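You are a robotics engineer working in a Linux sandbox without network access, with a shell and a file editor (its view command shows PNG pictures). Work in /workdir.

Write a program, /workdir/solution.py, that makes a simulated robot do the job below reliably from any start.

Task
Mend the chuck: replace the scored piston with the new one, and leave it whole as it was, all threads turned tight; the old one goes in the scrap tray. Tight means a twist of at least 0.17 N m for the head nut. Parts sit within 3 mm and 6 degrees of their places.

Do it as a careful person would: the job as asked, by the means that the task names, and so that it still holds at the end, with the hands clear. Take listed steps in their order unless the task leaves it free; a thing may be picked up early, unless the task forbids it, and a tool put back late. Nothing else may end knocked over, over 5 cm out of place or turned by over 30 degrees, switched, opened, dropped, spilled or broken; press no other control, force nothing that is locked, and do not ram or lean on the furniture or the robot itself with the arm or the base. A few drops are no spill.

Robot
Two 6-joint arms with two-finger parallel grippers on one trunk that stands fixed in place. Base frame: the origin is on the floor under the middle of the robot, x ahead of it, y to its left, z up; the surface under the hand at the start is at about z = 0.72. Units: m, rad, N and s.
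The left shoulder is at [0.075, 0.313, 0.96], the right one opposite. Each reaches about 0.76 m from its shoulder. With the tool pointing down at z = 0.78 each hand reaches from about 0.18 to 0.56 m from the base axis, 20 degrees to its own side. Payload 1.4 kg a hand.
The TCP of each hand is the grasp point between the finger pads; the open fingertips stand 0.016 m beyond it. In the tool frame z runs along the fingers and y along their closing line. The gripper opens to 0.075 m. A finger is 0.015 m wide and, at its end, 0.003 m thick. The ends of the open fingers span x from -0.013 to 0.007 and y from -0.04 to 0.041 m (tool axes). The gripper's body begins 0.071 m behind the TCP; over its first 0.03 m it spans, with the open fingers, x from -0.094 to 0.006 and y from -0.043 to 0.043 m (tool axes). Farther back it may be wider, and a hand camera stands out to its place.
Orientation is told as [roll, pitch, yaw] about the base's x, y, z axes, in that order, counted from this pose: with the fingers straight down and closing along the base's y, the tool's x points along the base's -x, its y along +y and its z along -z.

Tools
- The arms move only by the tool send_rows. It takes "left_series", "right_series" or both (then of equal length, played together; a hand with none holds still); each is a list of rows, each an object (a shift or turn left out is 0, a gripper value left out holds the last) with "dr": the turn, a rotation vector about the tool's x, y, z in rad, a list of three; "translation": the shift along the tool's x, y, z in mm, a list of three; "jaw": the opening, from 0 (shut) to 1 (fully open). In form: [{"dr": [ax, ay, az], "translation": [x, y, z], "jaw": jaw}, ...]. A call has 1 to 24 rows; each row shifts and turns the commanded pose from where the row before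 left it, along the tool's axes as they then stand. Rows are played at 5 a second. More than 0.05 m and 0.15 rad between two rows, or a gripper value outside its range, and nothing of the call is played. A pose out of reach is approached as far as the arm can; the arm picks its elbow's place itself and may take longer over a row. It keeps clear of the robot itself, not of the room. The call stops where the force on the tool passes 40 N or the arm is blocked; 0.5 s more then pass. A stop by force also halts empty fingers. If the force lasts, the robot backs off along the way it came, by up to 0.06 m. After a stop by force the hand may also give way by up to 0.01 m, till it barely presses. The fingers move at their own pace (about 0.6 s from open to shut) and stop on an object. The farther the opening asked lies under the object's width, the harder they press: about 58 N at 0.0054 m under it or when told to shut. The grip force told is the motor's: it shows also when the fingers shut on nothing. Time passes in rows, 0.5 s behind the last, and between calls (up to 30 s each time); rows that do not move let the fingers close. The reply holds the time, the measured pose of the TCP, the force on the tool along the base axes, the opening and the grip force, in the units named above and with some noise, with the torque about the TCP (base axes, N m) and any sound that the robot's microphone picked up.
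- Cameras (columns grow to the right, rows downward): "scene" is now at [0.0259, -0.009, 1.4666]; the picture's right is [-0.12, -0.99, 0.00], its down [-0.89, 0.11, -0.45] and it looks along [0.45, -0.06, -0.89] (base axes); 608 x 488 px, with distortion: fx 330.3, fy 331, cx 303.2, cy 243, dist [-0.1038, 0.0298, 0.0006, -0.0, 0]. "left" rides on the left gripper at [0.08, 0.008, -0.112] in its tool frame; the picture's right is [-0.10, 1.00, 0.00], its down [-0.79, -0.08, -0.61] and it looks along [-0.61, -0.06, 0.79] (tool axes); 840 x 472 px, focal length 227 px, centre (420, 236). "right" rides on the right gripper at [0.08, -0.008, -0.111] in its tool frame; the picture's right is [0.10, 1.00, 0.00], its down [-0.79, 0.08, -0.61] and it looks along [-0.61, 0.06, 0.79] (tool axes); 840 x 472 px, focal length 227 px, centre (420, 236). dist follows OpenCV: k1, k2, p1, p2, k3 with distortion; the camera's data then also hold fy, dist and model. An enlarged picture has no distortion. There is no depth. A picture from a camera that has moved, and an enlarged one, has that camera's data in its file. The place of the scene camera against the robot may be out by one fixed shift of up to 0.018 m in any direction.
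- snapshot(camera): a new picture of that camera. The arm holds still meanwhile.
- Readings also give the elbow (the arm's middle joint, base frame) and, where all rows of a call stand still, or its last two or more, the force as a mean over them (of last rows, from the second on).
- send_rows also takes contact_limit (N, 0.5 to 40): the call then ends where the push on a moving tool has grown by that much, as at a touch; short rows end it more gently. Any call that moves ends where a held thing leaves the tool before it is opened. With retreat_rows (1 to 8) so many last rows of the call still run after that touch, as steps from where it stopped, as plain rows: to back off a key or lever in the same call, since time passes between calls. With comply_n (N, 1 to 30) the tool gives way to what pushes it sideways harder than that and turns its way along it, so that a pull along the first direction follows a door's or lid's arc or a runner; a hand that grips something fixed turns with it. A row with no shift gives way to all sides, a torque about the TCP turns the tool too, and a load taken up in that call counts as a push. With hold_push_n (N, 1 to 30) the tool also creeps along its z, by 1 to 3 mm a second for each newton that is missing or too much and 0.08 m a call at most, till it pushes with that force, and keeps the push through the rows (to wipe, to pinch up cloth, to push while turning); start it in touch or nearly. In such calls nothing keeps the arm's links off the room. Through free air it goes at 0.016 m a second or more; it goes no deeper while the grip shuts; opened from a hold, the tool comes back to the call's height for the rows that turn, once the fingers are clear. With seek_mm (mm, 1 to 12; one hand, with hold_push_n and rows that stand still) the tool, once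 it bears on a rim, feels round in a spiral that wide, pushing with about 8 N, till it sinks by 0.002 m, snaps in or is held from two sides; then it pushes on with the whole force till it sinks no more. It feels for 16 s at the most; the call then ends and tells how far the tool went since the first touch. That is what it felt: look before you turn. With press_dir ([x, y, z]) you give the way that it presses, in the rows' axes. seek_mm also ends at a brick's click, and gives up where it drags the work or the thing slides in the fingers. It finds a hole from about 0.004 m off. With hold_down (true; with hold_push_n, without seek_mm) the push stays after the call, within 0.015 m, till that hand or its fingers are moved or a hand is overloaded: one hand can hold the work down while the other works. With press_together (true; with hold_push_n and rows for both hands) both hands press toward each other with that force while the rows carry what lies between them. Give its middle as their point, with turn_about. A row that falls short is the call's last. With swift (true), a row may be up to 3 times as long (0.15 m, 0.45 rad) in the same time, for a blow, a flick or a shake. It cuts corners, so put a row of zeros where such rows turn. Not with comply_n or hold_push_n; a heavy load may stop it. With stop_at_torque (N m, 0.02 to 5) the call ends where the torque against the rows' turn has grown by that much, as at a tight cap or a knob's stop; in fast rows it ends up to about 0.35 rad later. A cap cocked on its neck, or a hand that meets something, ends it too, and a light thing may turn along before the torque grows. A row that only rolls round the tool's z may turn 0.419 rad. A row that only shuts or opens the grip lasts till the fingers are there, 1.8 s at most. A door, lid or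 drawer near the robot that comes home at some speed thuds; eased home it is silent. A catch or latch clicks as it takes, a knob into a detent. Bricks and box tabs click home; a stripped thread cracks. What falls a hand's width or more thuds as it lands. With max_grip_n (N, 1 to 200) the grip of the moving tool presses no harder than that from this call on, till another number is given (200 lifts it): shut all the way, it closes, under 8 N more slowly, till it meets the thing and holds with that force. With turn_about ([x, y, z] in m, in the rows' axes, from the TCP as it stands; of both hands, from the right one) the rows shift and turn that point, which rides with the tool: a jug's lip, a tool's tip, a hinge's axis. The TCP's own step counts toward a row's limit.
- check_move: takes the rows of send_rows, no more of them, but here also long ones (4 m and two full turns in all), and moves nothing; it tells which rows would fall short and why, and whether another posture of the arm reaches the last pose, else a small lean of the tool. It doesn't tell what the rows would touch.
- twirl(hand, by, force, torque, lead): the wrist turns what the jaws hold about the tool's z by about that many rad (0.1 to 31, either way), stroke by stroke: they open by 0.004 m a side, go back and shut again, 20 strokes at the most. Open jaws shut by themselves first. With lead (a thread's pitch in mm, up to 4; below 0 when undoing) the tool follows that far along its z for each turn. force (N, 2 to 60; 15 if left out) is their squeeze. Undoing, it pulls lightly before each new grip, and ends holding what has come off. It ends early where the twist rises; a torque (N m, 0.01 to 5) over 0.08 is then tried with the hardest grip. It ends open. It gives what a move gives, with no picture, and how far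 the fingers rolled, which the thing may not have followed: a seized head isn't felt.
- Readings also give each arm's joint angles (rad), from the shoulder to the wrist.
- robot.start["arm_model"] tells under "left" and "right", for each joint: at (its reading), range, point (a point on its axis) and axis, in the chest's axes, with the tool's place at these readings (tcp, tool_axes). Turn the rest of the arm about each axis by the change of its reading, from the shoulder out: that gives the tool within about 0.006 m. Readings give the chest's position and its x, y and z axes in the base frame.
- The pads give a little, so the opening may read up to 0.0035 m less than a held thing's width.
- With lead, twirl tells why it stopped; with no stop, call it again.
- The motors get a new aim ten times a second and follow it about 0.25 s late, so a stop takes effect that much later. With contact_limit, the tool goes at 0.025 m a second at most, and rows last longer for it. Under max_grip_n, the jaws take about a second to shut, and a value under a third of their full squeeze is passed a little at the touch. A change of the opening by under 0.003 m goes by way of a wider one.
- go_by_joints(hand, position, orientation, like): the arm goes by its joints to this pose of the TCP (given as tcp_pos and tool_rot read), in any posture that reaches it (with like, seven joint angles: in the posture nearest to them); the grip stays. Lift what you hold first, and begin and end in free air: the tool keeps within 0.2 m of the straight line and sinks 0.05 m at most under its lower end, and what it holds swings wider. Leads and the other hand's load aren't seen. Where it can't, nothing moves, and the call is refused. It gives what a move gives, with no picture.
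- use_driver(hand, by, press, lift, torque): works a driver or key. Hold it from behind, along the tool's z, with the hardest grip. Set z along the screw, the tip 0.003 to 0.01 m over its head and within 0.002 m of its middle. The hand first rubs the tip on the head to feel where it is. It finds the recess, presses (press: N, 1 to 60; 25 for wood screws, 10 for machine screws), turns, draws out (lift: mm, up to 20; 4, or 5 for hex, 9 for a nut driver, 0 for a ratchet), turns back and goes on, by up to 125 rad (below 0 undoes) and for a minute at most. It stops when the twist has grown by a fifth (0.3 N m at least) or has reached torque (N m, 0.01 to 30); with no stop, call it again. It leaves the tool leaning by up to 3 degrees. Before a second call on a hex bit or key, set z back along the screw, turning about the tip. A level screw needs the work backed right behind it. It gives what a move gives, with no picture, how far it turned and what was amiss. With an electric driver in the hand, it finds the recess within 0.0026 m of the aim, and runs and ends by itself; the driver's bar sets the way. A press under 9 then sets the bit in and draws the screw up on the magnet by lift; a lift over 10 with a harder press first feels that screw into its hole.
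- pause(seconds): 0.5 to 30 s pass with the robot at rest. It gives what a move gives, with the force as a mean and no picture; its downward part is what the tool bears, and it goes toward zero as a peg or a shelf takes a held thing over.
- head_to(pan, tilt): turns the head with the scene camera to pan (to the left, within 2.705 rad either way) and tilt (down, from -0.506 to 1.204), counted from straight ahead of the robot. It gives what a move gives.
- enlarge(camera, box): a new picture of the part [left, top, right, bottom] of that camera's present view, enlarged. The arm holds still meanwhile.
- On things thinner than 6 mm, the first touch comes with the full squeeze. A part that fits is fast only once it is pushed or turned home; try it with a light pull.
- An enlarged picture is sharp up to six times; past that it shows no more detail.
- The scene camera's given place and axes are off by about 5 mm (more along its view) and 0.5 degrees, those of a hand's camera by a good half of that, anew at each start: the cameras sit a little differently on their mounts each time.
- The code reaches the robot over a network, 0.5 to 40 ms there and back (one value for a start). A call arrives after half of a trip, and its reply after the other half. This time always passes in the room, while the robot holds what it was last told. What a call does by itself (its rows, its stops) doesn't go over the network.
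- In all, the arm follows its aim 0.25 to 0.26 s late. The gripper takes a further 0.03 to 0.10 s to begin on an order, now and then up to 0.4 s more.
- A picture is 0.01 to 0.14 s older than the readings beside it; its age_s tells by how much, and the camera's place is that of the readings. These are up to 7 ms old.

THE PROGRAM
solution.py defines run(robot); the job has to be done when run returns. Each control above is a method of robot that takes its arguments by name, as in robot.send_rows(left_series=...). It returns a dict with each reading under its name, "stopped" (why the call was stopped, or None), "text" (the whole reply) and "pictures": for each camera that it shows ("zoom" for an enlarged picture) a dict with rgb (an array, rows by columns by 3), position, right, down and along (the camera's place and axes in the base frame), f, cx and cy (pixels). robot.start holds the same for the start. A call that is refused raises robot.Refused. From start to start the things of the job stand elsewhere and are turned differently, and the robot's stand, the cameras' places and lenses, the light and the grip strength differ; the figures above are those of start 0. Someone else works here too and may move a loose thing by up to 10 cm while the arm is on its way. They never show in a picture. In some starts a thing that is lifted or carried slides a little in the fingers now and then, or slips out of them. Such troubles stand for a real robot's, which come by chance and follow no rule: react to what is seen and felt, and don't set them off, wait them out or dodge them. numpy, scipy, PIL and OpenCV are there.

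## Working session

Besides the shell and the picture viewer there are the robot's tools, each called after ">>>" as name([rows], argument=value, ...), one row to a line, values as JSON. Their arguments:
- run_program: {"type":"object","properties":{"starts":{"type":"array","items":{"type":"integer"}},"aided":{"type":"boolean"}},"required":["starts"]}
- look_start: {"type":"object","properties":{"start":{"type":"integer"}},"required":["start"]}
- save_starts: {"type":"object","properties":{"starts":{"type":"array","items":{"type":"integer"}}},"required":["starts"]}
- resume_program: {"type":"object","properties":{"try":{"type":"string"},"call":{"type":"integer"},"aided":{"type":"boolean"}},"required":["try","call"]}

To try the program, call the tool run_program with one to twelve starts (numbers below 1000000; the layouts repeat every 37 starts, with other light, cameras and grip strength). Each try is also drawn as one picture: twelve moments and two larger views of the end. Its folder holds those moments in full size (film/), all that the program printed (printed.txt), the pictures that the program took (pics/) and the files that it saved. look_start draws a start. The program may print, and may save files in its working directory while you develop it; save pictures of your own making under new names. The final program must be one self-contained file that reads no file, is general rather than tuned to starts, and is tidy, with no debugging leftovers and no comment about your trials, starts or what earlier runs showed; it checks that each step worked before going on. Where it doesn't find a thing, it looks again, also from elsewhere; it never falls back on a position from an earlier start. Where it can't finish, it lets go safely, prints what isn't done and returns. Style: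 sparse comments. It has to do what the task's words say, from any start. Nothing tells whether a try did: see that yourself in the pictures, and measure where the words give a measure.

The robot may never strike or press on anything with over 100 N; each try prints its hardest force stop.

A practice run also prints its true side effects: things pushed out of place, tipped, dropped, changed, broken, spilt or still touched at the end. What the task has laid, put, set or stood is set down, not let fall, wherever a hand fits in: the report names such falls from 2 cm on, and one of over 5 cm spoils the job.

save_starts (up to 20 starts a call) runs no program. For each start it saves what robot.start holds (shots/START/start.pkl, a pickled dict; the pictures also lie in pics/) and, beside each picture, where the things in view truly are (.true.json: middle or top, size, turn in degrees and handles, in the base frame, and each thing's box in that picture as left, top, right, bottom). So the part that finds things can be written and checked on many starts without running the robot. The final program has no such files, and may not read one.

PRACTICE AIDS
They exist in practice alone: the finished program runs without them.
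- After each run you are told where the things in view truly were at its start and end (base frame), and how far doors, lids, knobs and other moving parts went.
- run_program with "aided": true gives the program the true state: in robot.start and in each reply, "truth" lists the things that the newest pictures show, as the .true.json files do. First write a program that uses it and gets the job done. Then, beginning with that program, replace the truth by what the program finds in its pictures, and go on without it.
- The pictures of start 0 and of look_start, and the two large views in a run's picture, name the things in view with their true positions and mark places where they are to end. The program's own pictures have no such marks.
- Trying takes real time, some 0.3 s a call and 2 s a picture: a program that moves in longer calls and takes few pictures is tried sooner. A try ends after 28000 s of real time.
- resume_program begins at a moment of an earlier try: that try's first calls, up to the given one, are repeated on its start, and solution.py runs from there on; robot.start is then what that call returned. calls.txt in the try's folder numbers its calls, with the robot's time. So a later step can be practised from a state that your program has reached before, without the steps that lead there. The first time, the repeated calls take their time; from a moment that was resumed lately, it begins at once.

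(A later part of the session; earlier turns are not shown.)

```bash
cd /workdir && ls && wc -l src/* exp/* && cat mk.sh && cat src/a_geom.py src/b_vision.py
```

```text
cal6.pkl
dev.py
exp
finger.pkl
mk.sh
model0.py
mont.py
pics
pre.py
runs
s14.pkl
shots
solution.py
src
start0
t1.py
t2.py
t3.py
t4.py
t5.py
t6.py
t7.py
t8.py
t9.py
tab.py
   73 src/a_geom.py
   72 src/b2_parts.py
  269 src/b_vision.py
   52 src/c_kin.py
  212 src/d_arm.py
   93 src/e_scene.py
  216 src/f_bench.py
  426 src/g_job.py
   41 exp/base.py
   25 exp/e1.py
   11 exp/e10.py
   24 exp/e2.py
   30 exp/e3.py
   11 exp/e4.py
   16 exp/e5.py
    8 exp/e6.py
   45 exp/e7.py
   20 exp/e8.py
   15 exp/e9.py
   72 exp/log.py
 1731 total
#!/bin/bash
for f in src/a_geom.py src/b_vision.py src/b2_parts.py src/c_kin.py src/d_arm.py src/e_scene.py src/f_bench.py src/g_job.py exp/log.py "$@"; do cat $f; echo; echo; done > solution.py
import cv2
import numpy as np
from scipy.spatial.transform import Rotation

# Lengths are in mm and poses are 4x4 matrices; the robot's metres are converted at its calls.
DOWN = np.diag([-1.0, 1.0, -1.0])
UP = np.array([0.0, 0.0, 1.0])
DEG = np.pi / 180


def rot(vector):
    return cv2.Rodrigues(np.array(vector, float))[0]


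def rotvec(matrix):
    return Rotation.from_matrix(matrix).as_rotvec()


def pose(position=(0, 0, 0), axes=None):
    T = np.eye(4)
    T[:3, 3] = position
    if axes is not None:
        T[:3, :3] = axes
    return T


def upright(position, yaw=0.0):
    return pose(position, rot(UP * yaw))


def inv(T):
    return pose(-T[:3, :3].T @ T[:3, 3], T[:3, :3].T)


def apply(T, points):
    return np.asarray(points, float) @ T[:3, :3].T + T[:3, 3]


def nudged(T, step):
    """T shifted by step[:3] and turned about its own origin by step[3:], in the outer axes."""
    return pose(T[:3, 3] + step[:3], rot(step[3:]) @ T[:3, :3])


def gap(A, B):
    """The step that nudges B to A."""
    return np.r_[A[:3, 3] - B[:3, 3], rotvec(A[:3, :3] @ B[:3, :3].T)]


def raised(T, height):
    return pose(T[:3, 3] + UP * height, T[:3, :3])


def norm(v):
    return np.linalg.norm(v, axis=-1)


def wrap(angle, period=2 * np.pi):
    return (angle + period / 2) % period - period / 2


def yaw_of(T):
    return np.arctan2(T[1, 0], T[0, 0])


def tilt_of(T):
    return np.arccos(np.clip(T[2, 2], -1, 1))


def between(A, B, pace, spin):
    """Poses on the straight way from A to B, at most these mm and rad apart."""
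    step = gap(B, A)
    n = int(max(norm(step[:3]) / pace, norm(step[3:]) / spin)) + 1
    return [nudged(A, step * (k + 1) / n) for k in range(n)]
# ---------------------------------------------------------------- shapes and their edges

MIX = np.array([[0.3, 0.5, 0.2], [2.0, -2.0, 0.0], [1.0, 1.0, -2.0]], np.float32).T


def tone(rgb):
    """Log brightness and two log colour ratios: steps in these ignore exposure and colour cast."""
    return np.log(np.asarray(rgb, np.float32) + 14) @ MIX


class Solid:
    """A convex upright prism: the corners of a polygon (or one point), rounded off by a radius."""

    def __init__(self, stuff, corners, radius, z0, z1, rims=(0, 1), spacing=None):
        self.stuff, self.radius, self.z, self.rims, self.spacing = stuff, radius, (z0, z1), rims, spacing
        self.corners = np.array(corners, float).reshape(-1, 2)
        self.round = len(self.corners) == 1
        spacing = spacing or (1.6 if self.round else 3.0)
        if self.round:
            a = np.linspace(0, 2 * np.pi, max(10, int(6.3 * radius / spacing)), endpoint=False)
            out = np.c_[np.cos(a), np.sin(a)]
            outline = self.corners + radius * out
        else:
            outline, out, facets = [], [], []
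            for p, q in zip(self.corners, np.roll(self.corners, -1, 0)):
                n = max(1, int(norm(q - p) / spacing))
                side = np.array([q[1] - p[1], p[0] - q[0]]) / norm(q - p)
                outline += [p + (q - p) * (k + 0.5) / n + radius * side for k in range(n)]
                out += [side] * n
                facets.append(side)
            if radius:
                facets += [(np.cos(a), np.sin(a)) for a in np.radians([30, 60, 120, 150, 210, 240, 300, 330])]
            outline, out, self.facets = np.array(outline), np.array(out), np.array(facets)
            self.offsets = (self.facets @ self.corners.T).max(1) + radius
        along = np.c_[-out[:, 1], out[:, 0], np.zeros(len(out))]
        self.points = np.vstack([np.zeros((0, 3))] + [np.c_[outline, np.full(len(out), self.z[k])] for k in rims])
        self.along = np.tile(along, (len(rims), 1))
        n = int((z1 - z0) / spacing)
        self.levels = z0 + (z1 - z0) * (np.arange(n) + 0.5) / max(n, 1)

    def edges(self, eye):
        d = self.corners - eye[:2]
        if not len(self.levels) or norm(d).min() <= self.radius + 0.1:
            return self.points, self.along
        middle = np.arctan2(*d.mean(0)[::-1])
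        bearing = middle + wrap(np.arctan2(d[:, 1], d[:, 0]) - middle)
        points = [self.points]
        for sign in (1, -1):
            graze = bearing + sign * np.arcsin(self.radius / norm(d))
            k = np.argmax(sign * graze)
            xy = self.corners[k] + sign * self.radius * np.array([-np.sin(graze[k]), np.cos(graze[k])])
            points.append(np.c_[np.tile(xy, (len(self.levels), 1)), self.levels])
        return np.vstack(points), np.vstack([self.along, np.tile(UP, (2 * len(self.levels), 1))])

    def moved(self, shift):
        return Solid(self.stuff, self.corners + shift[:2], self.radius, *np.add(self.z, shift[2]), self.rims, self.spacing)

    def hull(self):
        a = np.radians(np.arange(0, 360, 30))
        ring = (self.corners[:, None] + self.radius * np.c_[np.cos(a), np.sin(a)]).reshape(-1, 2)
        return np.vstack([np.c_[ring, np.full(len(ring), z)] for z in self.z])

    def hit(self, eye, rays):
        """Depth at which each ray enters (inf for a miss), and whether it does so through the side."""
        with np.errstate(divide='ignore', invalid='ignore'):
            ta, tb = (self.z[0] - eye[2]) / rays[:, 2], (self.z[1] - eye[2]) / rays[:, 2]
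            if self.round:
                o, d = eye[:2] - self.corners[0], rays[:, :2]
                a, b = (d * d).sum(1), d @ o
                root = np.sqrt(b * b - a * (o @ o - self.radius ** 2))
                enter, leave = (-b - root) / a, (-b + root) / a
            else:
                rate = rays[:, :2] @ self.facets.T
                t = (self.offsets - self.facets @ eye[:2]) / rate
                enter, leave = np.where(rate < 0, t, -np.inf).max(1), np.where(rate >= 0, t, np.inf).min(1)
            flat = np.minimum(ta, tb)
            first = np.maximum(enter, flat)
            inside = (first < np.minimum(leave, np.maximum(ta, tb))) & (first > 0)
        return np.where(inside, first, np.inf), enter > flat


def disc(stuff, diameter, z0, z1, at=(0, 0), **more):
    return Solid(stuff, [at], diameter / 2, z0, z1, **more)


def slab(stuff, length, width, radius, z0, z1, at=(0, 0), **more):
    corners = np.array([(1, 1), (-1, 1), (-1, -1), (1, -1)]) * (length / 2 - radius, width / 2 - radius)
    return Solid(stuff, corners + at, radius, z0, z1, **more)


def hole(diameter, z, at=(0, 0), stuff='hole'):
    return disc(stuff, diameter, z - 0.03, z + 0.03, at, rims=(1,), spacing=1.2)


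def is_round(solids):
    return not any(solid.corners.any() for solid in solids)


class Shot:
    """A picture without distortion; T is the camera's pose in the frame that things are told in."""

    def __init__(self, picture, T=None):
        self.rgb = np.asarray(picture['rgb'], np.uint8)
        self.f, self.centre = float(picture['f']), np.array([picture['cx'], picture['cy']]) - 0.5
        self.T = camera_pose(picture) if T is None else T
        self.size = np.array(self.rgb.shape[1::-1])
        self.smooth = cv2.GaussianBlur(self.rgb.astype(np.float32), (0, 0), 0.7)
        self.tone = tone(self.smooth)
        self.hidden, self.softened = np.zeros(self.rgb.shape[:2], np.uint8), {}

    def soft(self, sigma):
        if sigma not in self.softened:
            self.softened[sigma] = cv2.GaussianBlur(self.tone, (0, 0), sigma)
        return self.softened[sigma]

    def project(self, points):
        p = apply(inv(self.T), points)
        return self.centre + self.f * p[..., :2] / np.maximum(p[..., 2:], 1.0)

    def rays(self, pixels):
        flat = (np.asarray(pixels, float) - self.centre) / self.f
        return np.concatenate([flat, np.ones(flat.shape[:-1] + (1,))], -1) @ self.T[:3, :3].T

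    def on_level(self, pixels, z):
        rays = self.rays(pixels)
        return self.T[:3, 3] + rays * (z - self.T[2, 3]) / rays[..., 2:]

    def shows(self, pixels, border=4):
        inside = np.all((pixels > border) & (pixels < self.size - 1 - border), -1)
        at = np.clip(np.nan_to_num(pixels), 0, self.size - 1).astype(int)
        return inside & (self.hidden[at[..., 1], at[..., 0]] == 0)


def camera_pose(picture):
    axes = Rotation.from_matrix(np.array([picture['right'], picture['down'], picture['along']], float).T)
    return pose(np.array(picture['position']) * 1000, axes.as_matrix())


def sample(image, pixels):
    pixels = np.ascontiguousarray(pixels, np.float32)
    return cv2.remap(image, pixels, None, cv2.INTER_LINEAR, borderMode=cv2.BORDER_REPLICATE)


def cast(shot, bodies, pixels):
    """For each pixel the depth, a number for the face that it shows, and that face's row of LOOKS."""
    rays = shot.rays(pixels)
    depth = np.full(len(rays), np.inf)
    face, look = np.full(len(rays), -2), np.zeros(len(rays), int)
    count = 0
    for solids, T in bodies:
        eye, local = apply(inv(T), shot.T[:3, 3]), rays @ T[:3, :3]
        for solid in solids:
            t, side = solid.hit(eye, local)
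            nearer = t < depth
            depth[nearer] = t[nearer]
            face[nearer] = 2 * count + side[nearer]
            look[nearer] = 2 * STUFF_ROW[solid.stuff] + side[nearer]
            count += 1
    return depth, face, look


class Outline:
    """The edge points of a body that a shot should show, each with the step in tone expected across it."""

    def __init__(self, shot, solids, T, others=()):
        eye = apply(inv(T), shot.T[:3, 3])
        found = [solid.edges(eye) for solid in solids]
        points, along = np.vstack([e[0] for e in found]), np.vstack([e[1] for e in found])
        owner = np.repeat(np.arange(len(solids)), [len(e[0]) for e in found])
        pixels = shot.project(apply(T, points))
        tangent = shot.project(apply(T, points + 0.1 * along)) - pixels
        depth = apply(inv(shot.T) @ T, points)[:, 2]
        scale = shot.f / np.maximum(depth, 1.0)
        keep = shot.shows(pixels) & (depth > 20) & (norm(tangent) > 0.025 * scale)
        normal = tangent[:, ::-1] * (1, -1) / np.maximum(norm(tangent), 1e-9)[:, None]
        points, owner, pixels, normal, depth, scale = (v[keep] for v in (points, owner, pixels, normal, depth, scale))
        aside = normal * np.maximum(0.4 * scale, 1.5)[:, None]
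        deep, face, look = (v.reshape(2, -1) for v in cast(shot, [(solids, T), *others], np.vstack([pixels + aside, pixels - aside])))
        own = face // 2 == owner
        flush = (look[0] == look[1]) & (abs(deep[0] - deep[1]) < 2)
        keep = ~flush & (face[0] != face[1]) & np.any(own & (abs(deep - depth) < 5), 0) & np.all(own | (deep > depth - 2.5), 0)
        self.points, self.owner, self.pixels, self.normal = points[keep], owner[keep], pixels[keep], normal[keep]
        self.look = look[:, keep]
        plus, minus = LOOKS[self.look[0]], LOOKS[self.look[1]]
        self.step = plus[:, :3] - minus[:, :3]
        self.spread = np.sqrt(plus[:, 3:] ** 2 + minus[:, 3:] ** 2 + (0.35 * self.step) ** 2)

    def likeness(self, steps, faint=0.09):
        """How well measured steps (points x places x 3) suit each edge point, from 0 to 1."""
        power = (steps * steps).sum(-1)
        misfit = (((steps - 0.85 * self.step[:, None]) / self.spread[:, None]) ** 2).sum(-1)
        return power ** 2 / (power ** 2 + faint ** 4) / (1 + misfit / 5) ** 2

    def candidates(self, shot, reach):
        """Offsets along each normal at which the picture has an edge, and their likeness."""
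        t = np.arange(-reach - 4, reach + 5)
        line = self.pixels[:, None] + t[None, :, None] * self.normal[:, None]
        tangent = (self.normal[:, ::-1] * (1, -1))[:, None]
        colours = sum(sample(shot.smooth, line + k * tangent) for k in (-1.5, 0, 1.5)) / 3
        slope, profile = norm((colours[:, 4:-2] - colours[:, 2:-4]) @ MIX), tone(colours)
        steps = (profile[:, 6:-2] + profile[:, 7:-1] - profile[:, 2:-6] - profile[:, 1:-7]) / 2
        left, mid, right = slope[:, :-2], slope[:, 1:-1], slope[:, 2:]
        peak = (mid > left) & (mid >= right) & shot.shows(line[:, 4:-4])
        offset = t[4:-4] + np.where(peak, 0.5 * (left - right) / np.minimum(left - 2 * mid + right, -1e-6), 0)
        return offset, self.likeness(steps) * peak * mid ** 2 / (mid ** 2 + 3.5 ** 2)

    def scan(self, shot, reach, stride):
        """Mean likeness for each shift of the whole outline on a grid: the shifts and their scores."""
        grid = np.arange(-(reach // stride), reach // stride + 1) * stride
        shifts = np.stack(np.meshgrid(grid, grid), -1).reshape(-1, 2).astype(np.float32)
        shifts = shifts[norm(shifts) <= reach]
        soft = shot.soft(0.4 * stride)
        at = self.pixels.astype(np.float32)[:, None] + shifts
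        aside = (self.normal * (1.5 + 0.5 * stride)).astype(np.float32)[:, None]
        return shifts, self.likeness(sample(soft, at + aside) - sample(soft, at - aside)).mean(0)


def stiffness(shift, turn):
    """Information matrix of a pose known to within these mm and degrees (one value or one per axis)."""
    return np.diag(1 / np.r_[np.ones(3) * shift, np.ones(3) * turn * DEG] ** 2)


class Fit:
    """Pose T of a body, drawn from a guess onto the edges in one or more shots."""

    def __init__(self, shots, solids, guess, prior, others=(), search=0.0, slack=1.5, trace=Outline):
        self.T, self.score, self.count, self.info = guess, 0.0, 0, np.zeros((6, 6))
        scale = [s.f / max(apply(inv(s.T), guess[:3, 3])[2], 50.0) for s in shots]
        if trace is Outline and is_round(solids):
            prior = prior + 1e9 * np.outer(*[np.r_[0, 0, 0, guess[:3, 2]]] * 2)
        if search:
            self.slide(shots[0], trace(shots[0], solids, guess, others), search * scale[0], prior)
        for wide in (slack, slack / 2.5, 0.0):
            self.outlines = [trace(s, solids, self.T, others) for s in shots]
            self.count = sum(len(o.points) for o in self.outlines)
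            if self.count < 12:
                self.score = 0.0
                return
            seen = [(s, o, max(wide * k, 1.3)) for s, o, k in zip(shots, self.outlines, scale) if len(o.points)]
            found = [o.candidates(s, int(2.5 * blur + 2)) for s, o, blur in seen]
            for shrink in (1, 1, 0.85, 0.7, 0.6, 0.6):
                self.info, pull, total = np.zeros((6, 6)), np.zeros(6), 0.0
                for (s, o, blur), (offset, like) in zip(seen, found):
                    J, moved = self.linear(s, o)
                    miss = offset - moved[:, None]
                    w = like * np.exp(-0.5 * (miss / max(blur * shrink, 1.1)) ** 2)
                    o.miss = (w * miss).sum(1) / (w.sum(1) + 1e-9)
                    o.weight = w.sum(1) / (w.sum(1) + 0.15)
                    self.info += J.T @ (J * o.weight[:, None]) / blur ** 2
                    pull += J.T @ (o.weight * o.miss) / blur ** 2
                    total += o.weight.sum()
                self.T = nudged(self.T, np.linalg.solve(self.info + prior, pull + prior @ gap(guess, self.T)))
            self.score = total / self.count

    def linear(self, shot, outline):
        """How far each edge point moves along its normal for a nudge of the body, and how far it has."""
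        world = apply(self.T, outline.points)
        p = apply(inv(shot.T), world)
        n = outline.normal
        g = np.c_[n, -(n * p[:, :2]).sum(1) / p[:, 2]] * (shot.f / p[:, 2:]) @ shot.T[:3, :3].T
        return np.c_[g, np.cross(world - self.T[:3, 3], g)], ((shot.project(world) - outline.pixels) * n).sum(1)

    def slide(self, shot, outline, reach, prior):
        if len(outline.points) >= 12:
            shifts, scores = outline.scan(shot, reach, max(2, int(reach / 14)))
            best = shifts[np.argmax(scores * (1 - 0.15 * (norm(shifts) / reach) ** 2))]
            J = self.linear(shot, outline)[0][:, :3]
            step = np.linalg.solve(J.T @ J / len(J) + prior[:3, :3], J.T @ (outline.normal @ best) / len(J))
            self.T = nudged(self.T, np.r_[step, 0, 0, 0])
```

```bash
cd /workdir && cat src/b2_parts.py src/c_kin.py src/d_arm.py
```

```text
# ---------------------------------------------------------------- the parts

# Colour of the top and of the side, and how much brightness and hue vary.
STUFF = {
    'table': ((205, 185, 145), (205, 185, 145), 0.25, 0.08),
    'black': ((40, 38, 33), (35, 33, 28), 0.3, 0.1),
    'body': ((155, 162, 120), (110, 113, 78), 0.25, 0.1),
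    'label': ((165, 152, 127), (165, 152, 127), 0.2, 0.08),
    'gasket': ((110, 42, 34), (88, 35, 27), 0.25, 0.2),
    'head': ((80, 80, 64), (64, 59, 42), 0.25, 0.1),
    'steel': ((185, 170, 146), (150, 132, 100), 0.4, 0.12),
    'mirror': ((160, 146, 128), (160, 142, 110), 0.6, 0.25),
    'rust': ((100, 72, 49), (86, 60, 39), 0.25, 0.12),
    'brass': ((175, 138, 80), (190, 148, 76), 0.35, 0.15),
    'ring': ((60, 75, 90), (60, 75, 90), 0.35, 0.4),
    'red': ((160, 52, 40), (130, 42, 33), 0.25, 0.3),
    'blue': ((78, 100, 126), (62, 78, 98), 0.25, 0.3),
    'hole': ((35, 30, 22), (35, 30, 22), 0.6, 0.2),
    'finger': ((55, 52, 47), (55, 52, 47), 0.3, 0.1),
}
STUFF_ROW = {name: k for k, name in enumerate(STUFF)}
LOOKS = np.array([[*tone(v[side]), v[2], v[3], v[3]] for v in STUFF.values() for side in (0, 1)], np.float32)

TABLE = 720.0
STUDS = [(-45.0, 0.0), (45.0, 0.0)]
SIGNS = [(1, 1), (-1, 1), (-1, -1), (1, -1)]
BODY = [slab('black', 148.9, 78.4, 1.5, 0, 8.4), slab('body', 112.2, 44.5, 3, 8.4, 66),
        slab('label', 60.1, 0.2, 0, 21.6, 50, (0, -22.3)), hole(25.4, 66),
        *[disc('steel', 9.1, 8.4, 11.7, (66.35 * a, 31.25 * b)) for a, b in SIGNS],
        *[disc('steel', 5.8, 92, 104.4, at, rims=(1,)) for at in STUDS]]
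GASKET = [slab('gasket', 116, 48, 3, 0.2, 4.9), hole(17.3, 4.9), *[hole(7.6, 4.9, at) for at in STUDS]]
JAW = np.array([(16.6, 0), (26.9, 0), (26.9, 12.8), (11.25, 12.8)])
HEAD = [slab('head', 112, 44, 3, 0, 26), hole(12, 26), *[hole(7.4, 26, at) for at in STUDS],
        *[Solid('black', (JAW * (a, b))[::a * b], 0, 26, 34) for a, b in SIGNS]]
NUT = [disc('mirror', 25, 8.5, 17.2, rims=(0,)), disc('mirror', 24.5, 17.2, 17.8, rims=(1,)),
       disc('mirror', 13, 0, 8.5, rims=(0,)), hole(6.7, 17.8), hole(6.7, 0)]
BUSH = [disc('brass', 26, 4.5, 15), disc('brass', 16, 0, 4.5, rims=(0,)), hole(11.2, 15), hole(11.2, 0)]


def piston(stuff, seals):
    return [disc(stuff, 23.9, 0.8, 16), disc(seals, 24.1, 3.2, 6.1), disc(seals, 24.1, 10.2, 13.1),
            disc(stuff, 10, 16, 42.5, rims=(0,)), disc(stuff, 7.6, 42.5, 44, rims=(1,))]


def tray(stuff, length, width, height):
    walls = [slab(stuff, length - 20, 3.5, 0, 0, height, (0, s * (width / 2 - 1.75))) for s in (1, -1)]
    walls += [slab(stuff, 3.5, width - 20, 0, 0, height, (s * (length / 2 - 1.75), 0)) for s in (1, -1)]
    return [slab(stuff, length - 1, width - 1, 12, 0, 4, rims=()), *walls]


# The outline of a finger as its own hand's camera sees it, from the pad's far edge round the tip.
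FINGER = np.array([(-30.7, 0.05, -21.2), (-24.7, 0.05, -9.7), (-17.6, 0.05, 1.6), (-11.3, 0.05, 9.1), (-4.2, 0.05, 16.4),
                   (7.5, 0.05, 15.25), (6.17, 0.6, 15.38), (6.17, 2.0, 15.38), (6.18, 2.94, 13.87), (6.27, 4.82, 3.32),
                   (6.37, 6.92, -8.75), (6.4, 7.83, -12.77), (6.5, 12.84, -24.84), (6.6, 17.82, -36.91),
                   (6.67, 21.2, -44.95), (6.72, 23.03, -50.99)])
FINGER_SAMPLES = (5, 5, 5, 5, 5, 0, 5, 0, 10, 10, 3, 10, 10, 6, 4)
TIP = 16.0


class FingerOutline(Outline):
    def __init__(self, shot, corners, T, others=()):
        spans = list(zip(corners[:-1], corners[1:], FINGER_SAMPLES))
        points = np.array([a + (b - a) * (k + 0.5) / n for a, b, n in spans for k in range(n)]) + (0, shot.width / 2, 0)
        along = np.array([(b - a) / norm(b - a) for a, b, n in spans for _ in range(n)])
        points, along = np.vstack([points, points * (1, -1, 1)]), np.vstack([along, along * (-1, 1, -1)])
        pixels = shot.project(apply(T, points))
        tangent = shot.project(apply(T, points + 0.1 * along)) - pixels
        keep = shot.shows(pixels)
        self.points, self.pixels = points[keep], pixels[keep]
        self.normal = (tangent[:, ::-1] * (1, -1) / norm(tangent)[:, None])[keep]
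        step = LOOKS[0, :3] - LOOKS[2 * STUFF_ROW['finger'], :3]
        self.step, self.spread = np.tile(step, (keep.sum(), 1)), np.tile((0.6, 0.4, 0.4), (keep.sum(), 1))
# ---------------------------------------------------------------- kinematics

class Chain:
    """An arm's six joints, as the robot's own model tells them."""
    JOINTS = [0, 1, 3, 4, 5, 6]

    def __init__(self, start, side):
        model = start['arm_model'][side]
        chest = pose(np.array(start['chest position']) * 1000)
        self.at, self.range = np.array(model['at'])[self.JOINTS], np.array(model['range'])[self.JOINTS]
        self.points = apply(chest, np.array(model['point'])[self.JOINTS] * 1000)
        axes = np.array(model['axis'])[self.JOINTS]
        self.axes = axes / norm(axes)[:, None]
        tool_axes = Rotation.from_matrix(np.array(model['tool_axes']).T).as_matrix()
        self.tool = chest @ pose(np.array(model['tcp']) * 1000, tool_axes)

    def frames(self, q):
        """The tool's pose, and a point on each joint's axis with its direction."""
        T, points, axes = np.eye(4), [], []
        for p, a, turn in zip(self.points, self.axes, q - self.at):
            points.append(apply(T, p))
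            axes.append(T[:3, :3] @ a)
            R = rot(a * turn)
            T = T @ pose(p - R @ p, R)
        return T @ self.tool, np.array(points), np.array(axes)

    def forward(self, q):
        T, points, axes = self.frames(q)
        return T, np.c_[np.cross(axes, T[:3, 3] - points), axes].T

    def solve(self, goal, q):
        """The joint angles that come nearest to a pose of the tool, and whether they reach it."""
        weight = np.r_[1, 1, 1, 200, 200, 200.0]
        for _ in range(15):
            T, J = self.forward(q)
            miss, J = gap(goal, T) * weight, J * weight[:, None]
            if norm(miss) < 0.05:
                return q, True
            step = np.linalg.solve(J.T @ J + 20 * np.eye(6), J.T @ miss)
            q = np.clip(q + step / max(1, abs(step).max() / 0.5), *self.range.T)
        return q, False

    def guess(self, goal):
        """Joint angles to start solving from: the arm points at the wrist, with the elbow up."""
        wrist = apply(goal, (-44, 0, -170)) - self.points[0]
        bearing = np.arctan2(wrist[1], wrist[0])
        roll = np.clip(wrap(np.arctan2(-goal[0, 1], goal[1, 1]) - bearing), *self.range[5])
        return np.array([-bearing, 0.8, 1.2, 1.0, np.pi / 2, roll])

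    def room(self, q):
        """How far the joints are from their ends, and the elbow from being stretched."""
        return min((q - self.range[:, 0]).min(), (self.range[:, 1] - q).min(), (q[2] - 0.3) / 3)
# ---------------------------------------------------------------- an arm

MOUNTS = {'left': pose((80.1, 7.85, -111.1), rot(np.radians([-28.45, -31.38, 91.75]))),
          'right': pose((80.1, -7.85, -111.1), rot(np.radians([-30.57, -27.75, 81.09])))}
OPEN = 75.0


class Trouble(Exception):
    """A step did not work."""


def hand(tip, yaw, lean=0.0):
    """The tool's pose with its fingertips at this point, leaning towards its camera's side."""
    axes = rot(UP * yaw) @ DOWN @ rot((0, -lean, 0))
    return pose(np.array(tip) + UP * 5 * abs(np.sin(lean)), axes) @ pose((0, 0, -TIP))


class Arm:
    """Moves a hand to true poses, learning from its camera how far the motors' readings are out."""
    PLAY = np.radians([0.145, 0, 0, 0, 0.06, 0.02])
    STICK = np.radians([0.07, 0.28, 0.15, 0.11, 0.09, 0.17])
    DRAG = np.radians([0.14, 0.11, 0.11, 0.22, 0.22, 0.04])
    TRIM = np.r_[[4.0] * 3, [1.5 * DEG] * 3]
    SPRING = 1000 * np.array([80, 80, 80, 10, 10, 10.0])
    MIDDLE = np.array([0.35, 0.6, 1.5, 1.1, 1.57, 0.0])
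    # Joint offsets, their sine and cosine terms, sag, the base's shift, and the tool's shift and turn.
    DOUBT = np.r_[[2.5 * DEG] * 6, [1.0 * DEG] * 12, [1.5 * DEG] * 3, 15, 15, 3, 1, 1, 2, [0.25 * DEG] * 3]

    def __init__(self, robot, side):
        self.robot, self.side = robot, side
        self.chain, self.mount = Chain(robot.start, side), MOUNTS[side]
        self.lens = robot.start['pictures'][side]
        self.info, self.pull = np.diag(1 / self.DOUBT ** 2), np.zeros(len(self.DOUBT))
        self.errors = np.zeros(len(self.DOUBT))
        self.links = self.chain.at
        self.fix_at, self.fix_rest = self.chain.tool, np.zeros(6)
        self.take(robot.start)
        self.aim, self.push = self.read, 0.0
        self.part, self.sighted, self.parked = None, False, False

    def take(self, reply):
        told = {key[len(self.side) + 1:]: value for key, value in reply.items() if key.startswith(self.side + '_')}
        self.read = pose(np.array(told['tcp_pos']) * 1000, Rotation.from_euler('xyz', told['tool_rot']).as_matrix() @ DOWN)
        self.q = np.array(told['joint angles'])[Chain.JOINTS]
        self.links = np.clip(self.links, self.q - self.PLAY, self.q + self.PLAY)
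        self.force, self.moment = np.array(told['force']), np.array(told['moment'])
        self.width, self.squeeze = told['grip_width'] * 1000, told['finger_force']

    def call(self, name, **arguments):
        reply = getattr(self.robot, name)(**arguments)
        self.take(reply)
        return reply

    def error_terms(self, q):
        T, points, axes = self.chain.frames(q)
        J = np.c_[np.cross(axes, T[:3, 3] - points), axes].T
        load = (np.cross(apply(T, (-44, 0, -130)) - points, -UP) * axes).sum(1) / 1000
        off = q - self.MIDDLE
        return np.hstack([J, J * np.sin(off), J * (np.cos(off) - 1), (J * load)[:, 1:4], np.eye(6)[:, :3], np.kron(np.eye(2), T[:3, :3])])

    def error(self, read, q):
        away = gap(read, self.fix_at)
        fresh = np.exp(-(norm(away[:3]) / 100) ** 2 - (norm(away[3:]) / 0.8) ** 2)
        return self.error_terms(q) @ self.errors + fresh * self.fix_rest

    @property
    def T(self):
        """The best guess of the tool's true pose."""
        return nudged(self.read, self.error(self.read, self.q) + self.chain.forward(self.q)[1] @ (self.links - self.q))

    def learn(self, true, doubt):
        terms = self.error_terms(self.q)
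        seen = gap(true, self.read) - terms[:, :6] @ (self.links - self.q)
        scatter = np.linalg.inv(stiffness(0.7, 0.15))
        away = gap(self.read, self.fix_at)
        news = np.clip(norm(away[:3]) / 30 + norm(away[3:]) / 0.3, 0.1, 1)
        weight = news * np.linalg.inv(doubt + scatter)
        self.info += terms.T @ weight @ terms
        self.pull += terms.T @ weight @ seen
        self.errors = np.linalg.solve(self.info, self.pull)
        self.fix_at, self.fix_rest = self.read, scatter @ np.linalg.solve(doubt + scatter, seen - terms @ self.errors)

    def doubt(self):
        terms = self.error_terms(self.q)
        return terms @ np.linalg.solve(self.info, terms.T) + np.linalg.inv(stiffness(1.0, 0.25))

    def joints_for(self, goal, q=None):
        """The joint angles at which the tool truly has this pose, or None if it is out of reach."""
        if q is None:
            q = self.chain.solve(goal, self.chain.guess(goal))[0]
        read = goal
        for _ in range(3):
            read = nudged(goal, -self.error(read, q))
            q, reached = self.chain.solve(read, q)
        return q if reached else None

    def room(self, *goals):
        """The least room that the joints have left at these poses; below zero if one is out of reach."""
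        least, q = np.pi, None
        for goal in goals:
            q = self.joints_for(goal, q)
            if q is None:
                return -1.0
            least = min(least, self.chain.room(q))
        return least

    def bearing(self, point):
        return np.arctan2(*(point - self.chain.points[0])[1::-1])

    def play(self, aims, jaw=None, rest=0, **options):
        """Send the aim through these poses, one row each; tells whether a limit that was asked for ended it."""
        rows, last = [], self.aim
        for aim in aims:
            step = inv(last) @ aim
            rows.append({'translation': step[:3, 3].tolist(), 'dr': rotvec(step[:3, :3]).tolist()})
            last = aim
        rows += [{'translation': [0, 0, 0]} for _ in range(rest)]
        if jaw is not None:
            rows[0]['jaw'] = float(np.clip(jaw / OPEN, 0, 1))
        for first in range(0, len(rows), 24):
            reply = self.call('send_rows', **{self.side + '_series': rows[first:first + 24]}, **options)
            if reply['stopped'] or 'out of reach' in reply['text']:
                self.aim, self.push = self.read, 0.0
                if reply['stopped'] and 'stop_at_torque' in options:
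                    return True
                raise Trouble(f"the {self.side} arm stopped: {reply['stopped'] or 'out of reach'}")
            self.aim = ([self.aim] + aims)[:first + 25][-1]
        return False

    def steer(self, path, push=0.0, **options):
        """Lead the joints along a path, aiming ahead of each by what friction, load and a push hold back."""
        aims, run = [self.aim], np.zeros(6)
        for last, q, down in zip(path, path[1:], np.linspace(self.push, push, len(path))[1:]):
            run = np.where(run * (q - last) < 0, np.clip(run, -0.05 * DEG, 0.05 * DEG), run) + q - last
            ahead = (self.STICK + self.PLAY) * np.clip(run / (0.05 * DEG), -1, 1) + self.DRAG * np.tanh(run / (1.5 * DEG))
            ahead += self.chain.forward(q)[1][2] * ((self.part.weight if self.part else 0) - down) / self.SPRING
            aims += between(aims[-1], self.chain.frames(q + ahead)[0], 48, 0.44 if options.get('swift') else 0.148)
        self.push = push
        return self.play(aims[1:], **options)

    def line(self, goals, pace, spin=0.13, start=None):
        """The joints' path along straight lines through these true poses."""
        last = self.T if start is None else start
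        path = [self.chain.solve(self.read, self.q)[0] + self.links - self.q if start is None else self.joints_for(start)]
        for goal in goals:
            for T in between(last, goal, pace, spin):
                path.append(self.joints_for(T, path[-1]))
            last = goal
        if any(q is None for q in path):
            raise Trouble(f'the {self.side} hand does not reach its goal')
        return path

    def go(self, *goals, pace=10.0, spin=0.13, **options):
        return self.steer(self.line(goals, pace, spin), **options)

    def arc(self, a, b):
        """The joints' shortest path from one posture to another."""
        step = gap(self.chain.frames(b)[0], self.chain.frames(a)[0])
        n = int(max(norm(step[:3]) / 30, norm(step[3:]) / 0.12, abs(b - a).max() / 0.14)) + 1
        return list(np.linspace(a, b, n + 1))

    def true_pose(self, q):
        read = self.chain.frames(q)[0]
        return nudged(read, self.error(read, q))

    def settle(self, goal, within=0.6, tries=8, pace=10.0):
        """In free air, work against friction and load until the tool rests at the goal."""
        for k in range(tries + 1):
            miss, limit = gap(self.T, goal), within * (1 + k / tries)
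            if k:
                size = np.r_[miss[:3] / 3, miss[3:] / (0.8 * DEG)] ** 2
                self.aim = nudged(self.aim, np.clip(miss * (0.15 + 0.7 * size / (1 + size)), -self.TRIM, self.TRIM))
            if norm(miss[:2]) < limit and abs(miss[2]) < 0.5 + limit and norm(miss[3:]) < 1.5 * limit * DEG:
                return True
            if k < tries:
                self.go(goal, pace=pace)
        return False

    def jaws(self, width, **options):
        return self.play([], jaw=width, rest=1, **options)

    def look(self, points, margin=6):
        """An enlarged picture of these points from the hand's camera, or None if they are out of its view."""
        p = apply(inv(self.T @ self.mount), points)
        pixels = p[:, :2] / np.maximum(p[:, 2:], 10) * self.lens['f'] + (self.lens['cx'], self.lens['cy'])
        low, high = np.maximum(pixels.min(0) - margin, 0), np.minimum(pixels.max(0) + margin, self.lens['rgb'].shape[1::-1])
        if np.any(high - low < 12):
            return None
        reply = self.robot.enlarge(camera=self.side, box=[int(v) for v in (*low, *high)])
        shot = Shot(reply['pictures']['zoom'], self.mount)
        shot.width = self.width
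        finger = np.vstack([(-45, 0, -50), FINGER, (7, 25, -75), (-45, 0, -75)]) + (0, self.width / 2, 0)
        palm = np.array([(-45, -75, -18), (-45, 75, -18), (10, 75, -160), (10, -75, -160)])
        for outline in (finger, finger * (1, -1, 1), palm):
            cv2.fillPoly(shot.hidden, [shot.project(outline).astype(np.int32)], 1)
        shot.hidden = cv2.dilate(shot.hidden, np.ones((9, 9), np.uint8))
        shot.T = self.T @ self.mount
        return shot

    def find_mount(self):
        """Measure where the camera sits from the fingers that it sees."""
        shots = []
        for width in (20, OPEN):
            self.jaws(width)
            shot = self.look(apply(self.T, [(6, y, z) for y in (-48, 48) for z in (22, -40)]))
            shot.T, shot.hidden = self.mount, shot.hidden * 0
            shots.append(shot)
        fit = Fit(shots, FINGER, np.eye(4), stiffness(4, 0.3), search=9, slack=3, trace=FingerOutline)
        print('mount', fit.score, gap(fit.T, np.eye(4)) / U)  #D
        if fit.score > 0.5:
            self.mount = inv(fit.T) @ self.mount
        return fit.score > 0.5
```

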